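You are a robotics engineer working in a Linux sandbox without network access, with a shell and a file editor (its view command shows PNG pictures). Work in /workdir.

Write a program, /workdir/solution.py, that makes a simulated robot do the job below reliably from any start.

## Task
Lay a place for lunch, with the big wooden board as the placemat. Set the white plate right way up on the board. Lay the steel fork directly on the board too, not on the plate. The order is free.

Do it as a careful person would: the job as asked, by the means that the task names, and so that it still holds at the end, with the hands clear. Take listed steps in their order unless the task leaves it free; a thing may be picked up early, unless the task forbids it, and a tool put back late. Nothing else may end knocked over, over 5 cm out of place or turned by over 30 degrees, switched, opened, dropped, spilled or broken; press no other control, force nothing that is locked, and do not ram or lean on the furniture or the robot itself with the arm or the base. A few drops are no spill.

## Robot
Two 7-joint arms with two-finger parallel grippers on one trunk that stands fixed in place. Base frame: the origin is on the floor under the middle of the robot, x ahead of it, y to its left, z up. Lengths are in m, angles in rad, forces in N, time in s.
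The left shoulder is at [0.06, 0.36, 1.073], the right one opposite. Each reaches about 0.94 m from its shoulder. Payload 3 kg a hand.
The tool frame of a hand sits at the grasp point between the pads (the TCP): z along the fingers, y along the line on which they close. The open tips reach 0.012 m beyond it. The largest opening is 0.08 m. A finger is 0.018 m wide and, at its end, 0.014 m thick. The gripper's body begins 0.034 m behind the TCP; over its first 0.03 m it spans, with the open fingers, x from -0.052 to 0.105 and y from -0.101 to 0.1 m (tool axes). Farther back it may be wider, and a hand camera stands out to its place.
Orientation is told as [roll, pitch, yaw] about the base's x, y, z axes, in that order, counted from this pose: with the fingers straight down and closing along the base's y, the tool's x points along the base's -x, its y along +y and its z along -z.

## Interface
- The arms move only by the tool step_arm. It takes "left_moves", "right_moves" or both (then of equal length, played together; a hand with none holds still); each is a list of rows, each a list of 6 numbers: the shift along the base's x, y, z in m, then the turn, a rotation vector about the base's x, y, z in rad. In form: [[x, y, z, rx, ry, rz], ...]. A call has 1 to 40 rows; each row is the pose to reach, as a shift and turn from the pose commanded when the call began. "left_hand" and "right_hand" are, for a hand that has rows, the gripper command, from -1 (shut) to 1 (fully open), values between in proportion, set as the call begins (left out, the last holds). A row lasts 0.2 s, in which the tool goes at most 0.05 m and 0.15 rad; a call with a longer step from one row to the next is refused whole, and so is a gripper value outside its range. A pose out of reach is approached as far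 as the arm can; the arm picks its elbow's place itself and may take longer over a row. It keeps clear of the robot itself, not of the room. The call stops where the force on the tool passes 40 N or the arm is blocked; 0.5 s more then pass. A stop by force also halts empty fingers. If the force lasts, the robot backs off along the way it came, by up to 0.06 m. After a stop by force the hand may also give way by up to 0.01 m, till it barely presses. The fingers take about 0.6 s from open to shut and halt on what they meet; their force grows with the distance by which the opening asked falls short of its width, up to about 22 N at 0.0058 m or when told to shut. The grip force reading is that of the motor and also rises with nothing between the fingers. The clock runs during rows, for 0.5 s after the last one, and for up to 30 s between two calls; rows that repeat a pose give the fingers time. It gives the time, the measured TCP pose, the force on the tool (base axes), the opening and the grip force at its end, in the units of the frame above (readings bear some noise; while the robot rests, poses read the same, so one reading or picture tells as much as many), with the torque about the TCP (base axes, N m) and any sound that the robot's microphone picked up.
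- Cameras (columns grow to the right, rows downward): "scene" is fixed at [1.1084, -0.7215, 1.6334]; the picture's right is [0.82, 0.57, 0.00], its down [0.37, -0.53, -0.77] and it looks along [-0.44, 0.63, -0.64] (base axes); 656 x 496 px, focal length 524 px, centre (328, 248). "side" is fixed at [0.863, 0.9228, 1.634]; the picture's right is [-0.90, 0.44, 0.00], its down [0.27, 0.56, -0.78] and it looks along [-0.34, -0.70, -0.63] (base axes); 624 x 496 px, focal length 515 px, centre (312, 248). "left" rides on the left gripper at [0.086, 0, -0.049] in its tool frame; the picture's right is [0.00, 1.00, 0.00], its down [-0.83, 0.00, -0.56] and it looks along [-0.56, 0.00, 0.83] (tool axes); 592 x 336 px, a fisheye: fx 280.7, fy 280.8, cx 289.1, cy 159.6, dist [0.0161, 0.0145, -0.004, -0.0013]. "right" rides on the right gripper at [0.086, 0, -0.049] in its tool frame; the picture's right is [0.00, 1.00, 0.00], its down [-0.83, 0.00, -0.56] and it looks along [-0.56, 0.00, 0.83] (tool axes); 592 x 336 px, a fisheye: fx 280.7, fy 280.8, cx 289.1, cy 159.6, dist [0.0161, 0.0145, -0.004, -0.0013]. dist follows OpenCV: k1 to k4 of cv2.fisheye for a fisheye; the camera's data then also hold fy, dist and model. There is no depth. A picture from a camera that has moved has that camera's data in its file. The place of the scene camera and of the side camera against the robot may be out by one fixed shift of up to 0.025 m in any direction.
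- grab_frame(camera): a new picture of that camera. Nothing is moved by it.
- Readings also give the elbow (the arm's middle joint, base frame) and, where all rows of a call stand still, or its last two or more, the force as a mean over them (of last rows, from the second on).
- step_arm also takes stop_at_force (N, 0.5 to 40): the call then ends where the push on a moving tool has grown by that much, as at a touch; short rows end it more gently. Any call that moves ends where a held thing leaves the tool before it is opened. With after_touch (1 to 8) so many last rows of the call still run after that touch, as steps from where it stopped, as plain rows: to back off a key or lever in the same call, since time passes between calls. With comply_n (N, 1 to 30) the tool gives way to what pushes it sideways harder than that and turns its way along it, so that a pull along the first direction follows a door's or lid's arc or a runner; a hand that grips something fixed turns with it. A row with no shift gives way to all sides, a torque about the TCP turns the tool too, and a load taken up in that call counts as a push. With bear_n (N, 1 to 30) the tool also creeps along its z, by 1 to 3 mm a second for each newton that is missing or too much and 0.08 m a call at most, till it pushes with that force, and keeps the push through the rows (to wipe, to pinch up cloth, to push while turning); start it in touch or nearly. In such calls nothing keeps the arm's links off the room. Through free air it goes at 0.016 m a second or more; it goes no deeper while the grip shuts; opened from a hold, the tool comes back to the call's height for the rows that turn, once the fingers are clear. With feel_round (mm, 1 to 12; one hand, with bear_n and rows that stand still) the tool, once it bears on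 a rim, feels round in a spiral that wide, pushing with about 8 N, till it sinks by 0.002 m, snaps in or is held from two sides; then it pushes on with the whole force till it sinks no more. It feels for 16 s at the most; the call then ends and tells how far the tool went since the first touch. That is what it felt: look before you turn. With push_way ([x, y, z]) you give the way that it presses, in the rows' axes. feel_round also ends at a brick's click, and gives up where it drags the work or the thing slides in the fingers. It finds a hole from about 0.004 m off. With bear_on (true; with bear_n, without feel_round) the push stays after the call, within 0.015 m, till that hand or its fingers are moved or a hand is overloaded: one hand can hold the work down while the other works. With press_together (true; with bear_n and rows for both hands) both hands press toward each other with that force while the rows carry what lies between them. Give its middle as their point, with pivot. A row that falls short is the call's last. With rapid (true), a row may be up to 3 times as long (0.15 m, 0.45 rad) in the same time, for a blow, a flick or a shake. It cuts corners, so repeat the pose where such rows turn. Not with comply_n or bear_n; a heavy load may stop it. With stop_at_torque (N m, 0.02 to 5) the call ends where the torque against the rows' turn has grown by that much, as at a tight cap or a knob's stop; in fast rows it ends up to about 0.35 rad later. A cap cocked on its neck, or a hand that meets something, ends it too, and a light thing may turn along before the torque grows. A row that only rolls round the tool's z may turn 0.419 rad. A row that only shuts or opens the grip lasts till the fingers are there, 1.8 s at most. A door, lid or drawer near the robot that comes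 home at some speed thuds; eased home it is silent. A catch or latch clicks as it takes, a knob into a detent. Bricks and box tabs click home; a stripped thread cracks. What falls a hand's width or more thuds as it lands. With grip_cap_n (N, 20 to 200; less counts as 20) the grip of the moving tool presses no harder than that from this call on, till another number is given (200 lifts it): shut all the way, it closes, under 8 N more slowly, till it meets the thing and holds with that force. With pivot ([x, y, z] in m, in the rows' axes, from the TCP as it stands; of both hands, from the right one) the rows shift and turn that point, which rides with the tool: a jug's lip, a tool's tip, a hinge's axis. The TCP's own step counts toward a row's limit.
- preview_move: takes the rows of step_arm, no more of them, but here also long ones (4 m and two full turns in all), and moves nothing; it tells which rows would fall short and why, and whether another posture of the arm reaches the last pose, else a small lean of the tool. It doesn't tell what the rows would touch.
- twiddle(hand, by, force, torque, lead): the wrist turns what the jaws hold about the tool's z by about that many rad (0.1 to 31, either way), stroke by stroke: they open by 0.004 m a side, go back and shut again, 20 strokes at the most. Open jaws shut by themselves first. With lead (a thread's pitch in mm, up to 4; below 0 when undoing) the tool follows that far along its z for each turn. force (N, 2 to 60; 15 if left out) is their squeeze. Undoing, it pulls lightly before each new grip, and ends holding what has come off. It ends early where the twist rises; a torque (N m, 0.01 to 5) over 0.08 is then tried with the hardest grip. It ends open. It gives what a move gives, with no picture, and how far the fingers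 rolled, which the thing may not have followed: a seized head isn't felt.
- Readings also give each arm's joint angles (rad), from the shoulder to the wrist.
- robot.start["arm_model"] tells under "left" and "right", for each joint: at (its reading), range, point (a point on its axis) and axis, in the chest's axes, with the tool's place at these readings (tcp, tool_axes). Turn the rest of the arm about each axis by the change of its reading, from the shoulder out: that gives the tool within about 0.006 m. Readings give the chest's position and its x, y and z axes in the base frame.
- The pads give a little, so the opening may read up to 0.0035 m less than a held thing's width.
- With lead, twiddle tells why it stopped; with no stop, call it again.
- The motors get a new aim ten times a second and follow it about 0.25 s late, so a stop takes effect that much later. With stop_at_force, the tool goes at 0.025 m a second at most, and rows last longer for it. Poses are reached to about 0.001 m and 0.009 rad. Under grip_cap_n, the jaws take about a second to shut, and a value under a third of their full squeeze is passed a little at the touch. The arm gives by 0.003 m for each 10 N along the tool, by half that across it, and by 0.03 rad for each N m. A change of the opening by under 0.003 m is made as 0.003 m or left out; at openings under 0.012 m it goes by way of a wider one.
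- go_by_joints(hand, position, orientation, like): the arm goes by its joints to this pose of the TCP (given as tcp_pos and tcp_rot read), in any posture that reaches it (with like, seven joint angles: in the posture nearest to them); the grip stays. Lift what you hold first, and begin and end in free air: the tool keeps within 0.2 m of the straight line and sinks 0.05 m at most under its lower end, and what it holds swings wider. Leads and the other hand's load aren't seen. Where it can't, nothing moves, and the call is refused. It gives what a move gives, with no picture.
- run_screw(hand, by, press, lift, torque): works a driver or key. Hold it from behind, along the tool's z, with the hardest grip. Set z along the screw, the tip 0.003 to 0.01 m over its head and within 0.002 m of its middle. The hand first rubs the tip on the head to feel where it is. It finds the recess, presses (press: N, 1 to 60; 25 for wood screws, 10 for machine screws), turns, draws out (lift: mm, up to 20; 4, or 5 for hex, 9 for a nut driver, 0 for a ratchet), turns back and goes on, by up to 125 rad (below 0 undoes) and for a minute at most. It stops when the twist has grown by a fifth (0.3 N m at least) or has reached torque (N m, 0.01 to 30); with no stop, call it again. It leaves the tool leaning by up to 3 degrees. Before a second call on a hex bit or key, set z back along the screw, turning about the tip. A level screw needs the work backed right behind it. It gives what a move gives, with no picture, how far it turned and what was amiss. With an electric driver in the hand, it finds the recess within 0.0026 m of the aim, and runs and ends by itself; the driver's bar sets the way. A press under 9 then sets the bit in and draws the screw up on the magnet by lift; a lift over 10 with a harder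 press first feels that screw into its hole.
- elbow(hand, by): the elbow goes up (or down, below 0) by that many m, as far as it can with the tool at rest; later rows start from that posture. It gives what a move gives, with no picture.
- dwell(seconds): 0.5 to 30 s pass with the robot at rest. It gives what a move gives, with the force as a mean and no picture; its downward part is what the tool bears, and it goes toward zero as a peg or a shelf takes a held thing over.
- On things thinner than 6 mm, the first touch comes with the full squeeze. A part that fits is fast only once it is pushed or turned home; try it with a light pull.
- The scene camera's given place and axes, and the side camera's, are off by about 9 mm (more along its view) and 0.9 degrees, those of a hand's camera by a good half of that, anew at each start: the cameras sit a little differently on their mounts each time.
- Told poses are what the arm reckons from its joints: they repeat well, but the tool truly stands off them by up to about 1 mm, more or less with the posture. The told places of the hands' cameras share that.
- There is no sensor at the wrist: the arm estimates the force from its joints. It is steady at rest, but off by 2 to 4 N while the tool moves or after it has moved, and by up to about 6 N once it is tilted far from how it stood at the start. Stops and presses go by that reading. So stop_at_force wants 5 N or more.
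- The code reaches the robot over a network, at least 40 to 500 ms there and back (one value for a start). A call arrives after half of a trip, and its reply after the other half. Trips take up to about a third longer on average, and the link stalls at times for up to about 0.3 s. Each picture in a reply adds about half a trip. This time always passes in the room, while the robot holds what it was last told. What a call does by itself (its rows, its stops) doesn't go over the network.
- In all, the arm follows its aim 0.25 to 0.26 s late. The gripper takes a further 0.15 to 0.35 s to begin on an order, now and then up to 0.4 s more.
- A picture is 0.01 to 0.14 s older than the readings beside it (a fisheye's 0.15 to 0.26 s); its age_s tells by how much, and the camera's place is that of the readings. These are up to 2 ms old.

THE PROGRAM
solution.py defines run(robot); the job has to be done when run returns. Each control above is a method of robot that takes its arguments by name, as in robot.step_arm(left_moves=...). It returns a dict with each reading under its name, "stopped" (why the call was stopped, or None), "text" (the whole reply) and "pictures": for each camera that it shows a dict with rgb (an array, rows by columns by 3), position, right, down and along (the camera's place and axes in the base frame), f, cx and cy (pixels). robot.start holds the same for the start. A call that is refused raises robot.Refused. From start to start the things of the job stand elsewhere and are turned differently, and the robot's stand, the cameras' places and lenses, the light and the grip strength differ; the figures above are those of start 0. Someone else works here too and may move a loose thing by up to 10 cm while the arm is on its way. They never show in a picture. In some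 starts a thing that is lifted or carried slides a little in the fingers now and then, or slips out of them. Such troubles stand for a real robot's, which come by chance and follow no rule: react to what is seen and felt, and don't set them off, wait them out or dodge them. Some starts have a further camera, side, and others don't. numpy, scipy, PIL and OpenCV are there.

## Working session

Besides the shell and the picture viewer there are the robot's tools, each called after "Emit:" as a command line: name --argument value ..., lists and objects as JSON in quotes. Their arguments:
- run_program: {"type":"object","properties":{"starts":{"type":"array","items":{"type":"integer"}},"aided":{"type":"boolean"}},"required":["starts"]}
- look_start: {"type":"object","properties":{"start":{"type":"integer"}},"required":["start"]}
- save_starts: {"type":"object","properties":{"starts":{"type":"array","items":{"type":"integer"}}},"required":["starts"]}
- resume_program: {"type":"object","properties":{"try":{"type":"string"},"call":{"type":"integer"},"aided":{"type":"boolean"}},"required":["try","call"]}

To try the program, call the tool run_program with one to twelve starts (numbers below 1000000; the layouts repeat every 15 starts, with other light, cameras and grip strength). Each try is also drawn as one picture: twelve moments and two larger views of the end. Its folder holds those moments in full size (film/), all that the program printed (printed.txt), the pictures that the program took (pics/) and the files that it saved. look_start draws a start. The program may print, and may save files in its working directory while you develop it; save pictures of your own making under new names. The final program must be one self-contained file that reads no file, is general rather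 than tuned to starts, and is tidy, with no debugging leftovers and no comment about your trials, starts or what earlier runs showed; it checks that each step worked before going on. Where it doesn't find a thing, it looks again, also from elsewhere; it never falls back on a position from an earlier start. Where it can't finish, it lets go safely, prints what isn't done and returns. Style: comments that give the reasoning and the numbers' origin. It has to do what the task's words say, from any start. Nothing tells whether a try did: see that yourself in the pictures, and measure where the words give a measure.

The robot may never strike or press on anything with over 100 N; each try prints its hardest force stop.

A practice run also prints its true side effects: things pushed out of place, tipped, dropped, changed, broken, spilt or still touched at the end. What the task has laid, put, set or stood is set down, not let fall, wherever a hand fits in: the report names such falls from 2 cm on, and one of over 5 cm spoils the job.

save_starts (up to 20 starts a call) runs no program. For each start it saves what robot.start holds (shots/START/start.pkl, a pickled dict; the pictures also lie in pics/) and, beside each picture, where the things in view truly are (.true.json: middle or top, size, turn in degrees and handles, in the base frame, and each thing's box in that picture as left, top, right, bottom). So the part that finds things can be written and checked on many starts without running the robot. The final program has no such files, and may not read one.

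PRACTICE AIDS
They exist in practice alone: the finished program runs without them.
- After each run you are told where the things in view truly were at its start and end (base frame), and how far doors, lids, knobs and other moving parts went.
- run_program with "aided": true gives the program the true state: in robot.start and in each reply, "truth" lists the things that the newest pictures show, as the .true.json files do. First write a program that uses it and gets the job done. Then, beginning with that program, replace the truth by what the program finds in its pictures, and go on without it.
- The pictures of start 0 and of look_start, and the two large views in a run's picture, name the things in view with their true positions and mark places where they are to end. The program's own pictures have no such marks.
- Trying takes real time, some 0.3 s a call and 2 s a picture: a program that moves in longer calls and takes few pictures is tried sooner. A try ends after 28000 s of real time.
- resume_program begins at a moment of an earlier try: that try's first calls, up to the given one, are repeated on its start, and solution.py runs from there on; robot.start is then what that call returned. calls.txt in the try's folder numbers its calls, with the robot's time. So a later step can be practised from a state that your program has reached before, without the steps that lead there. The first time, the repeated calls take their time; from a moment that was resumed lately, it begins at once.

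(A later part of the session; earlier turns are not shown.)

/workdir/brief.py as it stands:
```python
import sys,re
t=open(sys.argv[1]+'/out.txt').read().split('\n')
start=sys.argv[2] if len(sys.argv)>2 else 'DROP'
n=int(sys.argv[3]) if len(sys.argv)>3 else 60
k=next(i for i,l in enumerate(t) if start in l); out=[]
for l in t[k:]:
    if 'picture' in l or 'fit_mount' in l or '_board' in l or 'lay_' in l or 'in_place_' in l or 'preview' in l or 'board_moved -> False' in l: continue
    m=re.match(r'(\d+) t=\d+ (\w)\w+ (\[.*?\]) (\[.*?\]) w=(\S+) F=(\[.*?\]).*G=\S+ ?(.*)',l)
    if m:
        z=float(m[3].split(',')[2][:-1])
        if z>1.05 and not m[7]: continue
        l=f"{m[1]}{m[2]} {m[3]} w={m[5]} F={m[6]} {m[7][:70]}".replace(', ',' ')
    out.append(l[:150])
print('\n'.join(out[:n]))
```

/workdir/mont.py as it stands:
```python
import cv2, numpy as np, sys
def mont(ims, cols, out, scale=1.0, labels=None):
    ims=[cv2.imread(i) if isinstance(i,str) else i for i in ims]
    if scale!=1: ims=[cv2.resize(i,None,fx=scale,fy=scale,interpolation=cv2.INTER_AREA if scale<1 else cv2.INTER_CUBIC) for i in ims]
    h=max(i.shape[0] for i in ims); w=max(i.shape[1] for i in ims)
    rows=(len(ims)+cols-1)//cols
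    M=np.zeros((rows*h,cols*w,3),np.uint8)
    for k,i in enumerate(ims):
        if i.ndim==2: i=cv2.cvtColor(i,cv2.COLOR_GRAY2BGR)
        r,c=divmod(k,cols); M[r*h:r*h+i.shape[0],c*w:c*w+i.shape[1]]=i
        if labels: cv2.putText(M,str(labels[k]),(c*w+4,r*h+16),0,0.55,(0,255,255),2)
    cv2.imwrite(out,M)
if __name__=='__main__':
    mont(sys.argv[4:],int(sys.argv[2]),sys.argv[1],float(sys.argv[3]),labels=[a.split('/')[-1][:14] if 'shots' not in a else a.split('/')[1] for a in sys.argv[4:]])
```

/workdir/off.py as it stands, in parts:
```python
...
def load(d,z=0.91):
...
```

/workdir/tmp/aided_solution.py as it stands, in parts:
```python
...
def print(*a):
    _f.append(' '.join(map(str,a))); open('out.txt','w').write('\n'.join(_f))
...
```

Emit:
run_program --starts '[202,204,206,208,210,212,214,216]'

```text
start 202: the program ran to its end; ended at 187 s after 98 calls; force stops 0; side effects: none; picture: runs/024_start202/film.png
truly, at the start (base frame, m): side plate middle [0.72, 0.35, 0.982], turned -180.0 degrees; large chopping board middle [0.67, -0.085, 0.919], turned -90.0 degrees; fork middle [0.751, -0.53, 0.921], turned 125.0 degrees; cereal bowl middle [0.72, 0.35, 0.944], turned -180.0 degrees
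truly, at the end (base frame, m): side plate middle [0.641, -0.056, 0.938], turned 176.0 degrees; large chopping board middle [0.67, -0.085, 0.919], turned -90.0 degrees; fork middle [0.751, -0.53, 0.921], turned 125.0 degrees; cereal bowl middle [0.72, 0.35, 0.944], turned 179.0 degrees
truly, parts that move: toaster browning dial turns from 0 (shut) to 250 (open) degrees: 100 at the start, 100 to 100 on the way, 100 at the end; toaster cancel button slides from 0 (shut) to 2 (open) mm: -0 at the start, -0 to -0 on the way, -0 at the end; toaster lever slides from 0 (shut) to 76 (open) mm: -0 at the start, -0 to -0 on the way, -0 at the end; dial turns from 0 (shut) to 355 (open) degrees: 0 at the start, 0 to 0 on the way, 0 at the end; shallow drawer slides from 0 (shut) to 370 (open) mm: 0 at the start, 0 to 0 on the way, 0 at the end; kettle switch turns from 0 (shut) to 14 (open) degrees: 0 at the start, 0 to 0 on the way, 0 at the end
dropped at 0.64
The plate lies on the board.
The fork lies on the board.

start 204: the program ran to its end; ended at 260 s after 120 calls; force stops 0; side effects: none; picture: runs/024_start204/film.png
truly, at the start (base frame, m): side plate middle [0.82, 0.35, 0.982], turned 180.0 degrees; large chopping board middle [0.77, -0.085, 0.919], turned -90.0 degrees; fork middle [0.781, -0.505, 0.921], turned 143.0 degrees; cereal bowl middle [0.82, 0.35, 0.944], turned 180.0 degrees
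truly, at the end (base frame, m): side plate middle [0.739, -0.056, 0.938], turned 170.0 degrees; large chopping board middle [0.771, -0.086, 0.919], turned -90.0 degrees; fork middle [0.781, -0.505, 0.921], turned 143.0 degrees; cereal bowl middle [0.82, 0.35, 0.944], turned 180.0 degrees
truly, parts that move: toaster browning dial turns from 0 (shut) to 250 (open) degrees: 100 at the start, 100 to 100 on the way, 100 at the end; toaster cancel button slides from 0 (shut) to 2 (open) mm: -0 at the start, -0 to -0 on the way, -0 at the end; dial turns from 0 (shut) to 355 (open) degrees: 0 at the start, 0 to 0 on the way, 0 at the end; toaster lever slides from 0 (shut) to 76 (open) mm: -0 at the start, -0 to -0 on the way, -0 at the end; shallow drawer slides from 0 (shut) to 370 (open) mm: 0 at the start, 0 to 0 on the way, 0 at the end; kettle switch turns from 0 (shut) to 14 (open) degrees: 0 at the start, 0 to 0 on the way, 0 at the end
dropped at 0.46
The plate lies on the board.
The fork lies on the board.

start 206: the program ran to its end; ended at 175 s after 98 calls; force stops 0; side effects: none; picture: runs/024_start206/film.png
truly, at the start (base frame, m): side plate middle [0.77, 0.4, 0.982], turned -180.0 degrees; large chopping board middle [0.72, -0.035, 0.919], turned -90.0 degrees; fork middle [0.763, -0.508, 0.921], turned -46.0 degrees; cereal bowl middle [0.77, 0.4, 0.944], turned -180.0 degrees; dial middle [0.95, -0.4, 0.958], turned to 0.0 degrees (shut 0.0, open 355.0); kitchen timer middle [0.95, -0.4, 0.927], turned -90.0 degrees
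truly, at the end (base frame, m): side plate middle [0.691, -0.006, 0.938], turned 162.0 degrees; large chopping board middle [0.72, -0.035, 0.919], turned -90.0 degrees; fork middle [0.763, -0.508, 0.921], turned -46.0 degrees; cereal bowl middle [0.77, 0.4, 0.944], turned 180.0 degrees
truly, parts that move: dial turns from 0 (shut) to 355 (open) degrees: 0 at the start, 0 to 0 on the way, 0 at the end; toaster browning dial turns from 0 (shut) to 250 (open) degrees: 100 at the start, 100 to 100 on the way, 100 at the end; toaster cancel button slides from 0 (shut) to 2 (open) mm: -0 at the start, -0 to -0 on the way, -0 at the end; toaster lever slides from 0 (shut) to 76 (open) mm: -0 at the start, -0 to -0 on the way, -0 at the end; shallow drawer slides from 0 (shut) to 370 (open) mm: 0 at the start, 0 to 0 on the way, 0 at the end; kettle switch turns from 0 (shut) to 14 (open) degrees: 0 at the start, 0 to 0 on the way, 0 at the end
dropped at 0.73
The plate lies on the board.
The fork lies on the board.

start 208: the program ran to its end; ended at 227 s after 109 calls; force stops 0; side effects: none; picture: runs/024_start208/film.png
truly, at the start (base frame, m): side plate middle [0.72, 0.35, 0.982], turned -180.0 degrees; large chopping board middle [0.67, -0.085, 0.919], turned -90.0 degrees; fork middle [0.801, -0.547, 0.921], turned -80.0 degrees; cereal bowl middle [0.72, 0.35, 0.944], turned -180.0 degrees; shallow drawer middle [0.791, 0.085, 0.775], slid to 0.0 (shut 0.0, open 0.37)
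truly, at the end (base frame, m): side plate middle [0.633, -0.05, 0.938], turned -170.0 degrees; large chopping board middle [0.67, -0.085, 0.919], turned -90.0 degrees; fork middle [0.801, -0.547, 0.921], turned -80.0 degrees; cereal bowl middle [0.72, 0.35, 0.944], turned -180.0 degrees
truly, parts that move: shallow drawer slides from 0 (shut) to 370 (open) mm: 0 at the start, 0 to 0 on the way, 0 at the end; toaster browning dial turns from 0 (shut) to 250 (open) degrees: 100 at the start, 100 to 100 on the way, 100 at the end; toaster cancel button slides from 0 (shut) to 2 (open) mm: -0 at the start, -0 to -0 on the way, -0 at the end; toaster lever slides from 0 (shut) to 76 (open) mm: -0 at the start, -0 to -0 on the way, -0 at the end; dial turns from 0 (shut) to 355 (open) degrees: 0 at the start, 0 to 0 on the way, 0 at the end; kettle switch turns from 0 (shut) to 14 (open) degrees: 0 at the start, 0 to 0 on the way, 0 at the end
dropped at 0.38
The plate lies on the board.
The fork lies on the board.

start 210: the program ran to its end; ended at 499 s after 289 calls; force stops 0; side effects: none; picture: runs/024_start210/film.png
truly, at the start (base frame, m): side plate middle [0.82, 0.4, 0.982], turned -180.0 degrees; large chopping board middle [0.77, -0.035, 0.919], turned -90.0 degrees; fork middle [0.782, -0.449, 0.921], turned -50.0 degrees; cereal bowl middle [0.82, 0.4, 0.944], turned -180.0 degrees
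truly, at the end (base frame, m): side plate middle [0.753, -0.01, 0.938], turned 173.0 degrees; large chopping board middle [0.769, -0.034, 0.919], turned -89.0 degrees; fork middle [0.782, -0.449, 0.921], turned -50.0 degrees; cereal bowl middle [0.82, 0.4, 0.944], turned 180.0 degrees
truly, parts that move: toaster browning dial turns from 0 (shut) to 250 (open) degrees: 100 at the start, 100 to 100 on the way, 100 at the end; toaster cancel button slides from 0 (shut) to 2 (open) mm: -0 at the start, -0 to -0 on the way, -0 at the end; dial turns from 0 (shut) to 355 (open) degrees: 0 at the start, 0 to 0 on the way, 0 at the end; shallow drawer slides from 0 (shut) to 370 (open) mm: 0 at the start, 0 to 0 on the way, 0 at the end; kettle switch turns from 0 (shut) to 14 (open) degrees: 0 at the start, 0 to 0 on the way, 0 at the end
dropped at 0.58
The plate lies on the board.
The fork lies on the board.

start 212: the program ran to its end; ended at 228 s after 109 calls; force stops 0; side effects: none; picture: runs/024_start212/film.png
truly, at the start (base frame, m): side plate middle [0.77, 0.35, 0.982], turned -180.0 degrees; large chopping board middle [0.72, -0.085, 0.919], turned -90.0 degrees; fork middle [0.834, -0.53, 0.921], turned -65.0 degrees; cereal bowl middle [0.77, 0.35, 0.944], turned -180.0 degrees; shallow drawer middle [0.841, 0.085, 0.775], slid to 0.0 (shut 0.0, open 0.37)
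truly, at the end (base frame, m): side plate middle [0.691, -0.055, 0.938], turned -141.0 degrees; large chopping board middle [0.72, -0.085, 0.919], turned -90.0 degrees; fork middle [0.834, -0.53, 0.921], turned -65.0 degrees; cereal bowl middle [0.77, 0.35, 0.944], turned 180.0 degrees
truly, parts that move: shallow drawer slides from 0 (shut) to 370 (open) mm: 0 at the start, 0 to 0 on the way, 0 at the end; toaster browning dial turns from 0 (shut) to 250 (open) degrees: 100 at the start, 100 to 100 on the way, 100 at the end; toaster cancel button slides from 0 (shut) to 2 (open) mm: -0 at the start, -0 to -0 on the way, -0 at the end; toaster lever slides from 0 (shut) to 76 (open) mm: -0 at the start, -0 to -0 on the way, -0 at the end; dial turns from 0 (shut) to 355 (open) degrees: 0 at the start, 0 to 0 on the way, 0 at the end; kettle switch turns from 0 (shut) to 14 (open) degrees: 0 at the start, 0 to 0 on the way, 0 at the end; tea drawer slides from 0 (shut) to 370 (open) mm: 0 at the start, 0 to 0 on the way, 0 at the end
dropped at 0.7
The plate lies on the board.
The fork lies on the board.

start 214: the program ran to its end; ended at 194 s after 98 calls; force stops 0; side effects: none; picture: runs/024_start214/film.png
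truly, at the start (base frame, m): side plate middle [0.77, 0.35, 0.982], turned 180.0 degrees; large chopping board middle [0.72, -0.085, 0.919], turned -90.0 degrees; fork middle [0.755, -0.504, 0.921], turned 113.0 degrees; cereal bowl middle [0.77, 0.35, 0.944], turned 180.0 degrees
truly, at the end (base frame, m): side plate middle [0.69, -0.054, 0.938], turned -171.0 degrees; large chopping board middle [0.72, -0.085, 0.919], turned -90.0 degrees; fork middle [0.755, -0.504, 0.921], turned 113.0 degrees; cereal bowl middle [0.77, 0.35, 0.944], turned -180.0 degrees
truly, parts that move: toaster browning dial turns from 0 (shut) to 250 (open) degrees: 100 at the start, 100 to 100 on the way, 100 at the end; toaster cancel button slides from 0 (shut) to 2 (open) mm: -0 at the start, -0 to -0 on the way, -0 at the end; toaster lever slides from 0 (shut) to 76 (open) mm: -0 at the start, -0 to -0 on the way, -0 at the end; dial turns from 0 (shut) to 355 (open) degrees: 0 at the start, 0 to 0 on the way, 0 at the end; shallow drawer slides from 0 (shut) to 370 (open) mm: 0 at the start, 0 to 0 on the way, 0 at the end; kettle switch turns from 0 (shut) to 14 (open) degrees: 0 at the start, 0 to 0 on the way, 0 at the end
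dropped at 0.38
The plate lies on the board.
The fork lies on the board.

start 216: the program ran to its end; ended at 177 s after 98 calls; force stops 0; side effects: none; picture: runs/024_start216/film.png
truly, at the start (base frame, m): side plate middle [0.77, 0.35, 0.982], turned -180.0 degrees; large chopping board middle [0.72, -0.085, 0.919], turned -90.0 degrees; fork middle [0.829, -0.563, 0.921], turned 0.0 degrees; cereal bowl middle [0.77, 0.35, 0.944], turned -180.0 degrees
truly, at the end (base frame, m): side plate middle [0.69, -0.053, 0.938], turned 167.0 degrees; large chopping board middle [0.72, -0.085, 0.919], turned -90.0 degrees; fork middle [0.829, -0.563, 0.921], turned 0.0 degrees; cereal bowl middle [0.77, 0.35, 0.944], turned -180.0 degrees
truly, parts that move: toaster browning dial turns from 0 (shut) to 250 (open) degrees: 100 at the start, 100 to 100 on the way, 100 at the end; toaster cancel button slides from 0 (shut) to 2 (open) mm: -0 at the start, -0 to -0 on the way, -0 at the end; toaster lever slides from 0 (shut) to 76 (open) mm: -0 at the start, -0 to -0 on the way, -0 at the end; dial turns from 0 (shut) to 355 (open) degrees: 0 at the start, 0 to 0 on the way, 0 at the end; shallow drawer slides from 0 (shut) to 370 (open) mm: 0 at the start, 0 to 0 on the way, 0 at the end; kettle switch turns from 0 (shut) to 14 (open) degrees: 0 at the start, 0 to 0 on the way, 0 at the end
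dropped at 0.54
The plate lies on the board.
The fork lies on the board.
```

```bash
cd /workdir && for s in 210; do echo "== $s"; python brief.py runs/024_start$s DROP 300 | grep -v "spot_plate\|draw_it\|in_place" | sed 's/stopped in row.*/S/; s/Plate//; s/  */ /g' | head -95; done; grep -h "spot_counter_front\|spot_board" runs/024_start210/out.txt
```

```text
== 210
 DROP
 measure_plate -> ([0.7682 0.1339 0.9487] [-0.016 -0.007] s=1.00) 
61l [0.7476 0.1359 1.0268] w=0.0 F=[0.2 2.1 0.8] 
62l [0.7487 0.1358 0.9714] w=0.0 F=[-1.5 2.0 2.6] 
63l [0.7485 0.1362 0.9465] w=0.0 F=[-0.5 1.1 2.7] S
 touch_down -> True due 0.9465 at 0.9465
64l [0.6913 0.1364 0.9467] w=0.0 F=[3.7 0.8 5.7] 
 pick_plate -> False 
 measure_plate -> ([0.7107 0.1347 0.9492] [-0.013 -0.003] s=1.00) 
 fit_plate -> ([0.7103 0.1344 0.949 ] [-0.008 -0.005] s=1.00) 
 fit_plate -> ([0.7097 0.1342 0.9493] [-0.004 -0.002] s=1.00) 
75l [0.581 0.1345 1.019] w=0.0396 F=[3.2 3.9 1.4] 
 fit_plate -> ([0.7101 0.1342 0.9491] [-0.006 -0.005] s=1.00) 
 fit_plate -> ([0.7098 0.134 0.9493] [-0.003 -0.003] s=1.00) 
78l [0.5805 0.1341 0.9634] w=0.0396 F=[2.7 2.2 3.5] 
79l [0.6201 0.1343 0.9419] w=0.0396 F=[2.7 2.0 3.9] 
80l [0.6209 0.1344 0.9432] w=0.0043 F=[4.7 2.3 5.2] 
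 pick_plate -> True 
81l [0.6205 0.1349 1.0016] w=0.0041 F=[3.6 2.3 -1.7] 
82l [0.652 -0.0052 1.0037] w=0.0034 F=[1.4 3.7 0.7] 
83l [0.6509 -0.0045 1.003] w=0.0034 F=[0.8 1.8 2.3] 
84l [0.6516 -0.0048 0.9745] w=0.0034 F=[2.5 2.7 4.7] 
85l [0.6517 -0.0052 0.948] w=0.0032 F=[2.5 3.6 9.7] 
 touch_down -> False due 0.9532 at 0.9480
86l [0.6544 -0.0052 0.9532] w=0.0151 F=[1.3 4.0 9.5] 
87l [0.6544 -0.0052 0.9532] w=0.0151 F=[1.2 4.1 9.6] 
88l [0.5967 -0.005 0.9531] w=0.0148 F=[9.0 1.7 8.6] 
 place_plate -> False 
 measure_plate -> ([0.704 0.0134 0.9492] [-0.01 -0.009] s=1.00) 
 fit_plate -> ([0.7039 0.0131 0.9488] [-0.01 -0.005] s=1.00) 
 fit_plate -> ([0.7034 0.0129 0.949 ] [-0.005 -0.004] s=1.00) 
99l [0.5746 0.0132 1.018] w=0.04 F=[3.9 1.2 3.9] 
 fit_plate -> ([0.7038 0.013 0.9488] [-0.006 -0.006] s=0.98) 
 fit_plate -> ([0.7038 0.0128 0.9487] [-0.004 -0.007] s=0.94) 
102l [0.5745 0.0126 0.9633] w=0.04 F=[2.8 2.4 4.2] 
103l [0.5869 0.0138 0.9559] w=0.04 F=[2.6 3.4 3.2] S
104l [0.5737 0.0127 0.9629] w=0.04 F=[2.8 2.5 1.9] 
 pick_plate -> False 
 measure_plate -> ([0.7057 0.0131 0.9489] [-0.011 -0.005] s=1.00) 
 fit_plate -> ([0.7056 0.0129 0.9488] [-0.008 -0.005] s=1.00) 
 fit_plate -> ([0.7052 0.0129 0.9489] [-0.005 -0.003] s=1.00) 
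115l [0.5765 0.0137 1.0183] w=0.04 F=[3.0 3.3 1.5] 
 fit_plate -> ([0.7055 0.013 0.9488] [-0.006 -0.005] s=0.98) 
 fit_plate -> ([0.7058 0.0124 0.9486] [-0.005 -0.007] s=0.93) 
118l [0.5757 0.0127 0.9629] w=0.04 F=[2.3 1.8 3.3] 
119l [0.5889 0.0132 0.9568] w=0.04 F=[1.8 2.3 0.1] S
120l [0.5755 0.0131 0.9624] w=0.04 F=[4.6 2.9 2.2] 
 pick_plate -> False 
 measure_plate -> ([0.7065 0.0132 0.9492] [-0.011 -0.005] s=1.00) 
 fit_plate -> ([0.7063 0.0129 0.9488] [-0.009 -0.007] s=1.00) 
 fit_plate -> ([0.7057 0.0128 0.949 ] [-0.004 -0.003] s=1.00) 
131l [0.5767 0.0127 1.0183] w=0.04 F=[3.4 2.2 3.0] 
 fit_plate -> ([0.7062 0.0128 0.9489] [-0.005 -0.006] s=0.98) 
 fit_plate -> ([0.7063 0.0124 0.9487] [-0.004 -0.007] s=0.92) 
134l [0.5761 0.0125 0.9627] w=0.04 F=[3.7 2.0 5.5] 
135l [0.5899 0.0135 0.9566] w=0.04 F=[3.7 1.2 2.7] S
136l [0.5772 0.0129 0.9622] w=0.04 F=[1.6 2.2 1.3] 
 pick_plate -> False 
 measure_plate -> ([0.7103 0.0122 0.9488] [-0.011 -0.006] s=1.00) 
 fit_plate -> ([0.7101 0.0119 0.9488] [-0.007 -0.005] s=1.00) 
 fit_plate -> ([0.7097 0.0119 0.949 ] [-0.005 -0.002] s=1.00) 
147l [0.581 0.0116 1.018] w=0.04 F=[3.5 2.0 3.0] 
 fit_plate -> ([0.7101 0.012 0.9488] [-0.006 -0.004] s=0.98) 
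 fit_plate -> ([0.7101 0.0117 0.9488] [-0.004 -0.005] s=0.94) 
150l [0.5807 0.0128 0.9627] w=0.04 F=[2.6 3.2 2.4] 
151l [0.5937 0.0121 0.9563] w=0.04 F=[3.7 1.9 3.4] S
152l [0.5802 0.0119 0.9635] w=0.04 F=[3.5 2.5 3.6] 
 pick_plate -> False 
 measure_plate -> ([0.7119 0.0116 0.9488] [-0.013 -0.005] s=1.00) 
 fit_plate -> ([0.7115 0.0114 0.9486] [-0.009 -0.008] s=1.00) 
 fit_plate -> ([0.711 0.0114 0.949 ] [-0.004 -0.005] s=1.00) 
163l [0.5824 0.0117 1.0184] w=0.04 F=[3.1 1.6 2.8] 
 fit_plate -> ([0.7115 0.0113 0.9487] [-0.006 -0.007] s=0.98) 
 fit_plate -> ([0.7114 0.0113 0.9486] [-0.004 -0.005] s=0.93) 
166l [0.5818 0.0112 0.9622] w=0.04 F=[3.7 0.8 5.4] 
167l [0.5945 0.0113 0.9553] w=0.04 F=[2.8 2.7 3.3] S
168l [0.5823 0.0119 0.9637] w=0.04 F=[3.4 2.7 1.4] 
 pick_plate -> False 
 measure_plate -> ([0.7133 0.0115 0.949 ] [-0.011 -0.004] s=1.00) 
 fit_plate -> ([0.713 0.0113 0.9488] [-0.008 -0.005] s=1.00) 
 fit_plate -> ([0.7126 0.011 0.9489] [-0.004 -0.004] s=1.00) 
179l [0.5835 0.0117 1.0187] w=0.04 F=[4.8 2.0 2.4] 
 fit_plate -> ([0.7129 0.0112 0.9488] [-0.005 -0.006] s=0.98) 
 fit_plate -> ([0.713 0.0109 0.9487] [-0.004 -0.006] s=0.94) 
182l [0.5835 0.0114 0.9625] w=0.04 F=[2.3 2.8 2.8] 
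183l [0.5989 0.0112 0.9553] w=0.04 F=[3.1 3.2 3.2] S
184l [0.5829 0.0112 0.9627] w=0.04 F=[2.7 3.0 2.0] 
 pick_plate -> False 
 measure_plate -> ([0.7206 0.0101 0.9488] [-0.011 -0.005] s=1.00) 
192l [0.701 0.0121 1.0267] w=0.0 F=[-1.0 2.1 1.5] 
193l [0.6999 0.011 0.9722] w=0.0 F=[1.5 2.3 1.5] 
194l [0.7002 0.011 0.9467] w=0.0 F=[0.1 3.5 3.7] S
 touch_down -> True due 0.9467 at 0.9467
195l [0.69 0.0112 0.9467] w=0.0 F=[2.1 2.0 5.1] 
 pick_plate -> False 
  spot_board -> Board([ 0.7703 -0.0349  0.923 ] -0.005 s=1.40) 
  spot_board -> Board([ 0.7687 -0.035   0.9284] -0.002 s=1.39) 
  spot_counter_front -> 0.6779999999999999 
```

View /workdir/runs/024_start210/film.png

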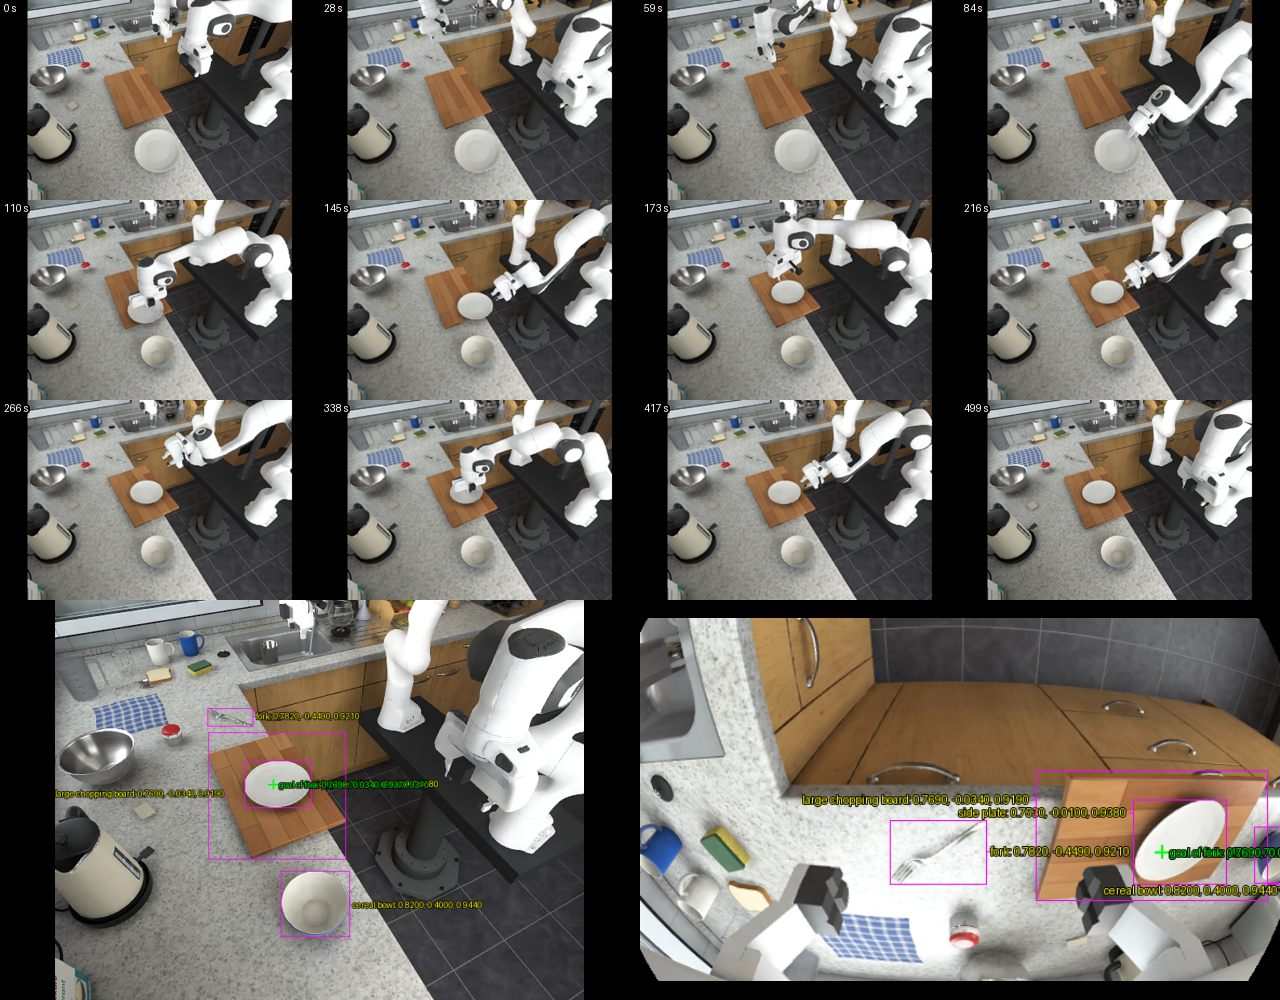

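```bash
cd /workdir && grep -E "^(4[0-9]|5[0-3]|7[0-9]|8[0-9]|9[0-9]|10[0-4]|11[89]|19[0-9]|2[0-4][0-9]) t=" runs/024_start210/out.txt | grep "\] q4" | sed 's/ left//; s/stopped in row/S/; s/, / /g' | cut -c1-190; echo; grep -E " t=" runs/024_start204/out.txt | grep "\] q4" | tail -16 | sed 's/ left//; s/stopped in row/S/; s/, / /g' | cut -c1-190; python - <<'E'
import pickle
s=pickle.load(open('shots/0/start.pkl','rb')) if __import__('os').path.exists('shots/0/start.pkl') else None
if s: print(s['arm_model']['left']['range'])
E
```

```text
40 t=71 [0.6779 0.3495 1.1702] [1.084 -0.012 -1.215] w=0.0799 F=[3.0 2.5 2.0] [0.024 -0.108 -0.047 2.192 -1.587 0.29 0.183] q4=2.192 G=0.0 
41 t=72 [0.7 0.3568 1.1181] [1.084 -0.012 -1.215] w=0.04 F=[3.3 -0.5 3.0] [0.016 0.023 -0.051 2.128 -1.817 0.284 0.422] q4=2.128 G=0.0 
44 t=76 [0.6994 0.3565 1.0631] [1.084 -0.012 -1.215] w=0.04 F=[3.5 0.3 4.3] [0.021 0.101 -0.038 2.133 -2.044 0.326 0.672] q4=2.133 G=0.0 
47 t=81 [0.6991 0.356 1.0075] [1.084 -0.012 -1.215] w=0.04 F=[2.0 2.1 4.6] [0.019 0.192 -0.016 2.136 -2.218 0.391 0.873] q4=2.136 G=0.0 
48 t=84 [0.7362 0.3707 0.9863] [1.086 -0.009 -1.22] w=0.04 F=[4.2 0.9 3.9] [-0.054 0.325 0.033 2.004 -2.265 0.382 0.887] q4=2.004 G=0.1 
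49 t=86 [0.7363 0.3704 0.9876] [1.093 -0.007 -1.222] w=0.005 F=[3.1 -0.2 4.4] [-0.054 0.323 0.035 2.005 -2.274 0.389 0.894] q4=2.005 G=27.2 
50 t=88 [0.7368 0.3705 1.0461] [1.084 -0.002 -1.221] w=0.0047 F=[1.3 0.3 -4.0] [-0.047 0.229 0.005 2.004 -2.079 0.311 0.677] q4=2.004 G=26.3 
51 t=92 [0.6871 0.1539 1.0403] [1.082 -0.007 -1.569] w=0.0047 F=[5.3 3.3 0.2] [0.12 0.197 0.178 2.061 -2.15 0.33 0.723] q4=2.061 G=27.8 
52 t=93 [0.6807 0.1249 1.0337] [1.08 0.002 -1.569] w=0.0297 F=[3.2 3.5 4.0] [0.159 0.213 0.199 2.063 -2.082 0.386 0.677] q4=2.063 G=0.1 
53 t=95 [0.6807 0.125 1.0335] [1.08 0.002 -1.569] w=0.0297 F=[3.3 3.4 4.0] [0.159 0.213 0.199 2.063 -2.084 0.386 0.679] q4=2.063 G=0.1 
71 t=135 [0.5589 0.1349 1.1259] [1.084 -0.012 -1.571] w=0.0796 F=[3.0 2.0 2.6] [0.133 -0.271 0.25 2.421 -1.749 0.295 0.438] q4=2.421 G=0.1 
72 t=136 [0.5813 0.135 1.0734] [1.084 -0.012 -1.571] w=0.0396 F=[3.0 3.5 2.4] [0.141 -0.119 0.251 2.367 -2.0 0.356 0.682] q4=2.367 G=0.1 
75 t=139 [0.581 0.1345 1.019] [1.091 -0.017 -1.571] w=0.0396 F=[3.2 3.9 1.4] [0.162 -0.017 0.264 2.381 -2.187 0.454 0.892] q4=2.381 G=0.1 
78 t=145 [0.5805 0.1341 0.9634] [1.086 -0.005 -1.569] w=0.0396 F=[2.7 2.2 3.5] [0.176 0.101 0.276 2.388 -2.299 0.56 1.012] q4=2.388 G=0.1 
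79 t=147 [0.6201 0.1343 0.9419] [1.086 -0.005 -1.569] w=0.0396 F=[2.7 2.0 3.9] [0.161 0.237 0.262 2.267 -2.354 0.571 1.021] q4=2.267 G=0.0 
80 t=150 [0.6209 0.1344 0.9432] [1.094 0.002 -1.581] w=0.0043 F=[4.7 2.3 5.2] [0.159 0.236 0.262 2.267 -2.374 0.574 1.023] q4=2.267 G=27.5 
81 t=152 [0.6205 0.1349 1.0016] [1.084 -0.005 -1.578] w=0.0041 F=[3.6 2.3 -1.7] [0.148 0.113 0.248 2.264 -2.239 0.456 0.888] q4=2.264 G=27.3 
82 t=155 [0.652 -0.0052 1.0037] [1.077 -0.005 -1.567] w=0.0034 F=[1.4 3.7 0.7] [0.295 0.356 0.333 1.972 -1.887 0.625 0.593] q4=1.972 G=26.6 
83 t=156 [0.6509 -0.0045 1.003] [1.082 0.005 -1.576] w=0.0034 F=[0.8 1.8 2.3] [0.297 0.356 0.333 1.977 -1.902 0.627 0.595] q4=1.977 G=26.9 
84 t=158 [0.6516 -0.0048 0.9745] [1.082 0.0 -1.576] w=0.0034 F=[2.5 2.7 4.7] [0.305 0.407 0.328 1.972 -1.965 0.648 0.665] q4=1.972 G=27.2 
85 t=160 [0.6517 -0.0052 0.948] [1.094 -0.004 -1.572] w=0.0032 F=[2.5 3.6 9.7] [0.318 0.459 0.323 1.965 -2.037 0.684 0.74] q4=1.965 G=26.9 
86 t=162 [0.6544 -0.0052 0.9532] [1.096 0.0 -1.571] w=0.0151 F=[1.3 4.0 9.5] [0.316 0.456 0.321 1.958 -2.021 0.681 0.723] q4=1.958 G=0.0 
87 t=164 [0.6544 -0.0052 0.9532] [1.094 0.0 -1.571] w=0.0151 F=[1.2 4.1 9.6] [0.316 0.456 0.321 1.958 -2.021 0.681 0.723] q4=1.958 G=0.2 
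88 t=166 [0.5967 -0.005 0.9531] [1.101 -0.002 -1.571] w=0.0148 F=[9.0 1.7 8.6] [0.347 0.342 0.351 2.128 -2.014 0.74 0.803] q4=2.128 G=0.0 
90 t=170 [0.5945 -0.0051 1.1254] [1.091 -0.002 -1.571] w=0.0162 F=[2.5 0.9 1.3] [0.304 0.037 0.36 2.112 -1.567 0.583 0.332] q4=2.112 G=0.0 
95 t=178 [0.5517 0.0132 1.1246] [1.091 -0.012 -1.574] w=0.0799 F=[4.8 2.1 2.1] [0.253 -0.101 0.414 2.26 -1.56 0.548 0.382] q4=2.26 G=0.0 
96 t=179 [0.5745 0.0142 1.0729] [1.089 -0.012 -1.572] w=0.04 F=[3.3 1.2 1.4] [0.244 0.035 0.412 2.222 -1.742 0.581 0.539] q4=2.222 G=0.0 
99 t=183 [0.5746 0.0132 1.018] [1.094 -0.003 -1.565] w=0.04 F=[3.9 1.2 3.9] [0.264 0.141 0.417 2.227 -1.881 0.66 0.686] q4=2.227 G=0.1 
102 t=188 [0.5745 0.0126 0.9633] [1.089 -0.013 -1.572] w=0.04 F=[2.8 2.4 4.2] [0.278 0.255 0.412 2.224 -2.014 0.719 0.824] q4=2.224 G=0.1 
103 t=190 [0.5869 0.0138 0.9559] [1.089 -0.011 -1.572] w=0.04 F=[2.6 3.4 3.2] [0.272 0.293 0.403 2.192 -2.039 0.717 0.827] q4=2.192 G=0.0 S 3 (left hand): the force on the tool changed 
104 t=191 [0.5737 0.0127 0.9629] [1.085 0.0 -1.572] w=0.04 F=[2.8 2.5 1.9] [0.281 0.255 0.412 2.224 -2.002 0.721 0.805] q4=2.224 G=0.1 
118 t=212 [0.5757 0.0127 0.9629] [1.087 -0.002 -1.569] w=0.04 F=[2.3 1.8 3.3] [0.293 0.257 0.396 2.218 -2.004 0.719 0.81] q4=2.218 G=0.0 
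119 t=213 [0.5889 0.0132 0.9568] [1.087 -0.002 -1.569] w=0.04 F=[1.8 2.3 0.1] [0.246 0.3 0.431 2.183 -2.028 0.728 0.803] q4=2.183 G=0.0 S 3 (left hand): the force on the tool changed 
206 t=355 [0.5599 0.0101 1.125] [1.094 -0.011 -1.574] w=0.0799 F=[4.6 2.8 3.4] [0.267 -0.075 0.4 2.232 -1.569 0.557 0.379] q4=2.232 G=0.0 
207 t=356 [0.5835 0.0099 1.0725] [1.084 -0.007 -1.572] w=0.04 F=[3.2 3.9 3.0] [0.26 0.063 0.394 2.19 -1.73 0.585 0.515] q4=2.19 G=0.2 
210 t=359 [0.5823 0.0105 1.0185] [1.084 -0.014 -1.565] w=0.04 F=[3.8 4.2 2.2] [0.276 0.159 0.396 2.201 -1.871 0.642 0.675] q4=2.201 G=0.0 
213 t=365 [0.5827 0.0098 0.9632] [1.087 -0.007 -1.572] w=0.04 F=[3.0 2.4 5.1] [0.293 0.272 0.391 2.196 -2.009 0.712 0.805] q4=2.196 G=0.0 
214 t=367 [0.6018 0.0101 0.9532] [1.087 -0.007 -1.572] w=0.04 F=[2.7 1.1 1.8] [0.246 0.337 0.421 2.143 -2.044 0.721 0.798] q4=2.143 G=0.1 S 4 (left hand): the force on the tool changed 
215 t=368 [0.5816 0.0099 0.9635] [1.091 0.0 -1.567] w=0.04 F=[3.2 2.4 2.4] [0.257 0.278 0.436 2.199 -2.002 0.735 0.792] q4=2.199 G=0.0 
217 t=371 [0.5813 0.0102 1.1303] [1.091 0.0 -1.567] w=0.04 F=[2.2 1.1 2.6] [0.218 -0.03 0.428 2.173 -1.553 0.559 0.33] q4=2.173 G=0.0 
222 t=379 [0.5618 0.0099 1.1249] [1.086 -0.012 -1.572] w=0.0799 F=[3.1 3.0 2.4] [0.237 -0.072 0.426 2.227 -1.553 0.552 0.365] q4=2.227 G=0.1 
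223 t=380 [0.5833 0.0106 1.0731] [1.086 -0.012 -1.572] w=0.04 F=[4.5 1.2 2.5] [0.232 0.063 0.421 2.19 -1.735 0.583 0.52] q4=2.19 G=0.2 
226 t=384 [0.5845 0.0092 1.0182] [1.086 -0.01 -1.572] w=0.04 F=[3.6 2.2 2.2] [0.248 0.168 0.422 2.194 -1.883 0.644 0.672] q4=2.194 G=0.0 
229 t=389 [0.5833 0.0101 0.9636] [1.087 -0.005 -1.567] w=0.04 F=[4.6 3.0 4.4] [0.271 0.278 0.417 2.194 -2.002 0.723 0.796] q4=2.194 G=0.2 
230 t=391 [0.6036 0.0099 0.9527] [1.087 -0.005 -1.565] w=0.04 F=[2.6 2.7 4.1] [0.265 0.339 0.403 2.136 -2.033 0.721 0.796] q4=2.136 G=0.0 S 4 (left hand): the force on the tool changed 
231 t=392 [0.5828 0.0098 0.9631] [1.087 -0.005 -1.574] w=0.04 F=[4.5 1.6 3.2] [0.271 0.276 0.415 2.196 -2.011 0.716 0.799] q4=2.196 G=0.2 
233 t=396 [0.5829 0.0101 1.1315] [1.086 -0.007 -1.574] w=0.04 F=[5.2 3.6 0.9] [0.232 -0.028 0.407 2.169 -1.553 0.545 0.326] q4=2.169 G=0.2 
238 t=404 [0.5664 0.0086 1.1246] [1.087 -0.016 -1.569] w=0.0799 F=[3.7 3.4 2.9] [0.241 -0.058 0.421 2.213 -1.56 0.557 0.37] q4=2.213 G=0.0 
239 t=405 [0.5892 0.0095 1.0734] [1.084 -0.007 -1.573] w=0.04 F=[4.2 2.2 1.9] [0.236 0.077 0.414 2.173 -1.731 0.585 0.508] q4=2.173 G=0.1 
242 t=409 [0.5891 0.0086 1.0189] [1.084 -0.016 -1.571] w=0.04 F=[4.3 3.6 2.4] [0.251 0.178 0.414 2.18 -1.883 0.641 0.67] q4=2.18 G=0.2 
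245 t=414 [0.5886 0.0086 0.9629] [1.091 0.002 -1.571] w=0.04 F=[4.3 1.7 3.6] [0.276 0.29 0.408 2.178 -2.007 0.721 0.787] q4=2.178 G=0.1 
246 t=416 [0.6096 0.0084 0.9525] [1.086 -0.007 -1.569] w=0.04 F=[2.5 4.3 2.5] [0.267 0.353 0.393 2.117 -2.039 0.712 0.791] q4=2.117 G=0.2 S 4 (left hand): the force on the tool changed 
247 t=417 [0.5881 0.0093 0.9631] [1.087 -0.007 -1.571] w=0.04 F=[5.1 0.6 2.8] [0.274 0.286 0.407 2.18 -2.007 0.714 0.794] q4=2.18 G=0.1 
249 t=420 [0.5885 0.0093 1.1307] [1.086 -0.007 -1.571] w=0.04 F=[3.9 1.5 1.4] [0.236 -0.012 0.401 2.154 -1.555 0.55 0.325] q4=2.154 G=0.0 

54 t=107 [0.6873 0.1183 1.1299] [1.084 -0.003 -1.555] w=0.0304 F=[1.6 1.3 2.0] [0.155 0.098 0.19 2.026 -1.695 0.326 0.29] q4=2.026 G=0.1 
92 t=207 [0.5614 0.1386 1.1254] [1.08 -0.016 -1.572] w=0.0798 F=[1.8 2.3 1.7] [0.154 -0.264 0.216 2.417 -1.763 0.288 0.442] q4=2.417 G=0.2 
93 t=209 [0.5841 0.1383 1.0737] [1.087 -0.01 -1.572] w=0.0398 F=[2.3 1.2 1.0] [0.166 -0.115 0.22 2.363 -2.018 0.354 0.688] q4=2.363 G=0.0 
96 t=213 [0.5843 0.138 1.0195] [1.082 -0.019 -1.571] w=0.0398 F=[3.1 3.4 1.1] [0.183 -0.014 0.229 2.372 -2.19 0.436 0.887] q4=2.372 G=0.0 
99 t=219 [0.5835 0.1382 0.9621] [1.089 -0.012 -1.571] w=0.0398 F=[1.4 1.8 2.8] [0.197 0.106 0.244 2.382 -2.325 0.555 1.037] q4=2.382 G=0.1 
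100 t=222 [0.6237 0.1373 0.9415] [1.093 -0.005 -1.571] w=0.0398 F=[0.3 -0.5 2.9] [0.183 0.243 0.23 2.26 -2.372 0.569 1.037] q4=2.26 G=0.1 
101 t=224 [0.6241 0.1371 0.9436] [1.102 -0.005 -1.569] w=0.0039 F=[0.2 0.0 5.8] [0.185 0.239 0.232 2.262 -2.375 0.576 1.04] q4=2.262 G=39.0 
102 t=227 [0.6234 0.1371 1.0013] [1.091 -0.01 -1.571] w=0.0039 F=[1.7 2.0 -2.8] [0.173 0.119 0.218 2.26 -2.25 0.461 0.906] q4=2.26 G=37.7 
103 t=230 [0.6474 -0.0511 1.0033] [1.086 0.0 -1.567] w=0.0039 F=[2.5 2.5 -1.9] [0.375 0.421 0.34 1.89 -1.822 0.698 0.546] q4=1.89 G=38.0 
104 t=231 [0.6483 -0.0562 1.0019] [1.078 0.002 -1.557] w=0.0039 F=[2.2 1.8 -1.8] [0.382 0.436 0.344 1.873 -1.799 0.71 0.531] q4=1.873 G=37.8 
105 t=233 [0.6477 -0.0573 0.9752] [1.084 0.002 -1.567] w=0.0039 F=[2.5 2.1 -3.4] [0.394 0.48 0.333 1.871 -1.866 0.721 0.593] q4=1.871 G=38.4 
106 t=236 [0.6476 -0.058 0.9482] [1.096 0.0 -1.564] w=0.0039 F=[1.8 -1.1 0.0] [0.41 0.531 0.321 1.862 -1.93 0.749 0.665] q4=1.862 G=37.9 S 11 (left hand): the force on the tool changed
107 t=238 [0.6498 -0.0578 0.9534] [1.094 0.0 -1.565] w=0.0159 F=[1.8 0.3 2.1] [0.407 0.525 0.323 1.857 -1.918 0.74 0.649] q4=1.857 G=0.1 
108 t=240 [0.6499 -0.0577 0.9534] [1.094 0.0 -1.565] w=0.0159 F=[1.9 -0.1 2.2] [0.407 0.525 0.323 1.857 -1.918 0.74 0.649] q4=1.857 G=0.2 
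109 t=242 [0.59 -0.0576 0.9538] [1.096 0.0 -1.565] w=0.0159 F=[3.1 1.0 1.3] [0.443 0.414 0.351 2.026 -1.904 0.799 0.726] q4=2.026 G=0.0 
111 t=246 [0.59 -0.0586 1.1297] [1.094 0.0 -1.565] w=0.0159 F=[1.7 1.0 1.4] [0.391 0.127 0.382 2.0 -1.515 0.702 0.3] q4=2.0 G=0.0 
[[-2.86234, 2.86234], [-1.72788, 1.72788], [-2.86234, 2.86234], [0.10472, 3.03687], [-2.86234, 2.86234], [-0.57596, 3.12414], [-3.64774, 2.07694]]
```

```bash
cd /workdir && grep "picture" runs/024_start210/out.txt | sed -n 10,20p | tr '\n' ';'; sed -n 84,92p runs/024_start210/calls.txt | cut -c1-200; python - <<'E'
from t26 import *
d='runs/024_start210'; L=pickle.load(open(d+'/log.pkl','rb'))
ks=[10,12,13,15,16,18]
mont([np.ascontiguousarray(np.asarray(L[k]['pic']['rgb'])[...,2::-1]) for k in ks],2,'tmp/m.png',1.0,[f"{k} call {L[k]['n']}" for k in ks])
E
ls runs/024_start210/film
```

```text
59 picture 9 left;70 picture 10 left;74 picture 11 left;77 picture 12 left;94 picture 13 left;98 picture 14 left;101 picture 15 left;110 picture 16 left;114 picture 17 left;117 picture 18 left;126 picture 19 left;84 157.5 s step_arm
85 160.2 s step_arm
86 161.7 s step_arm
87 163.5 s step_arm
88 166.0 s step_arm
89 167.1 s dwell
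90 169.8 s step_arm
91 169.9 s preview_move
92 173.2 s step_arm
00_0s.png
01_28s.png
02_59s.png
03_84s.png
04_110s.png
05_145s.png
06_173s.png
07_216s.png
08_266s.png
09_338s.png
10_417s.png
11_499s.png
```

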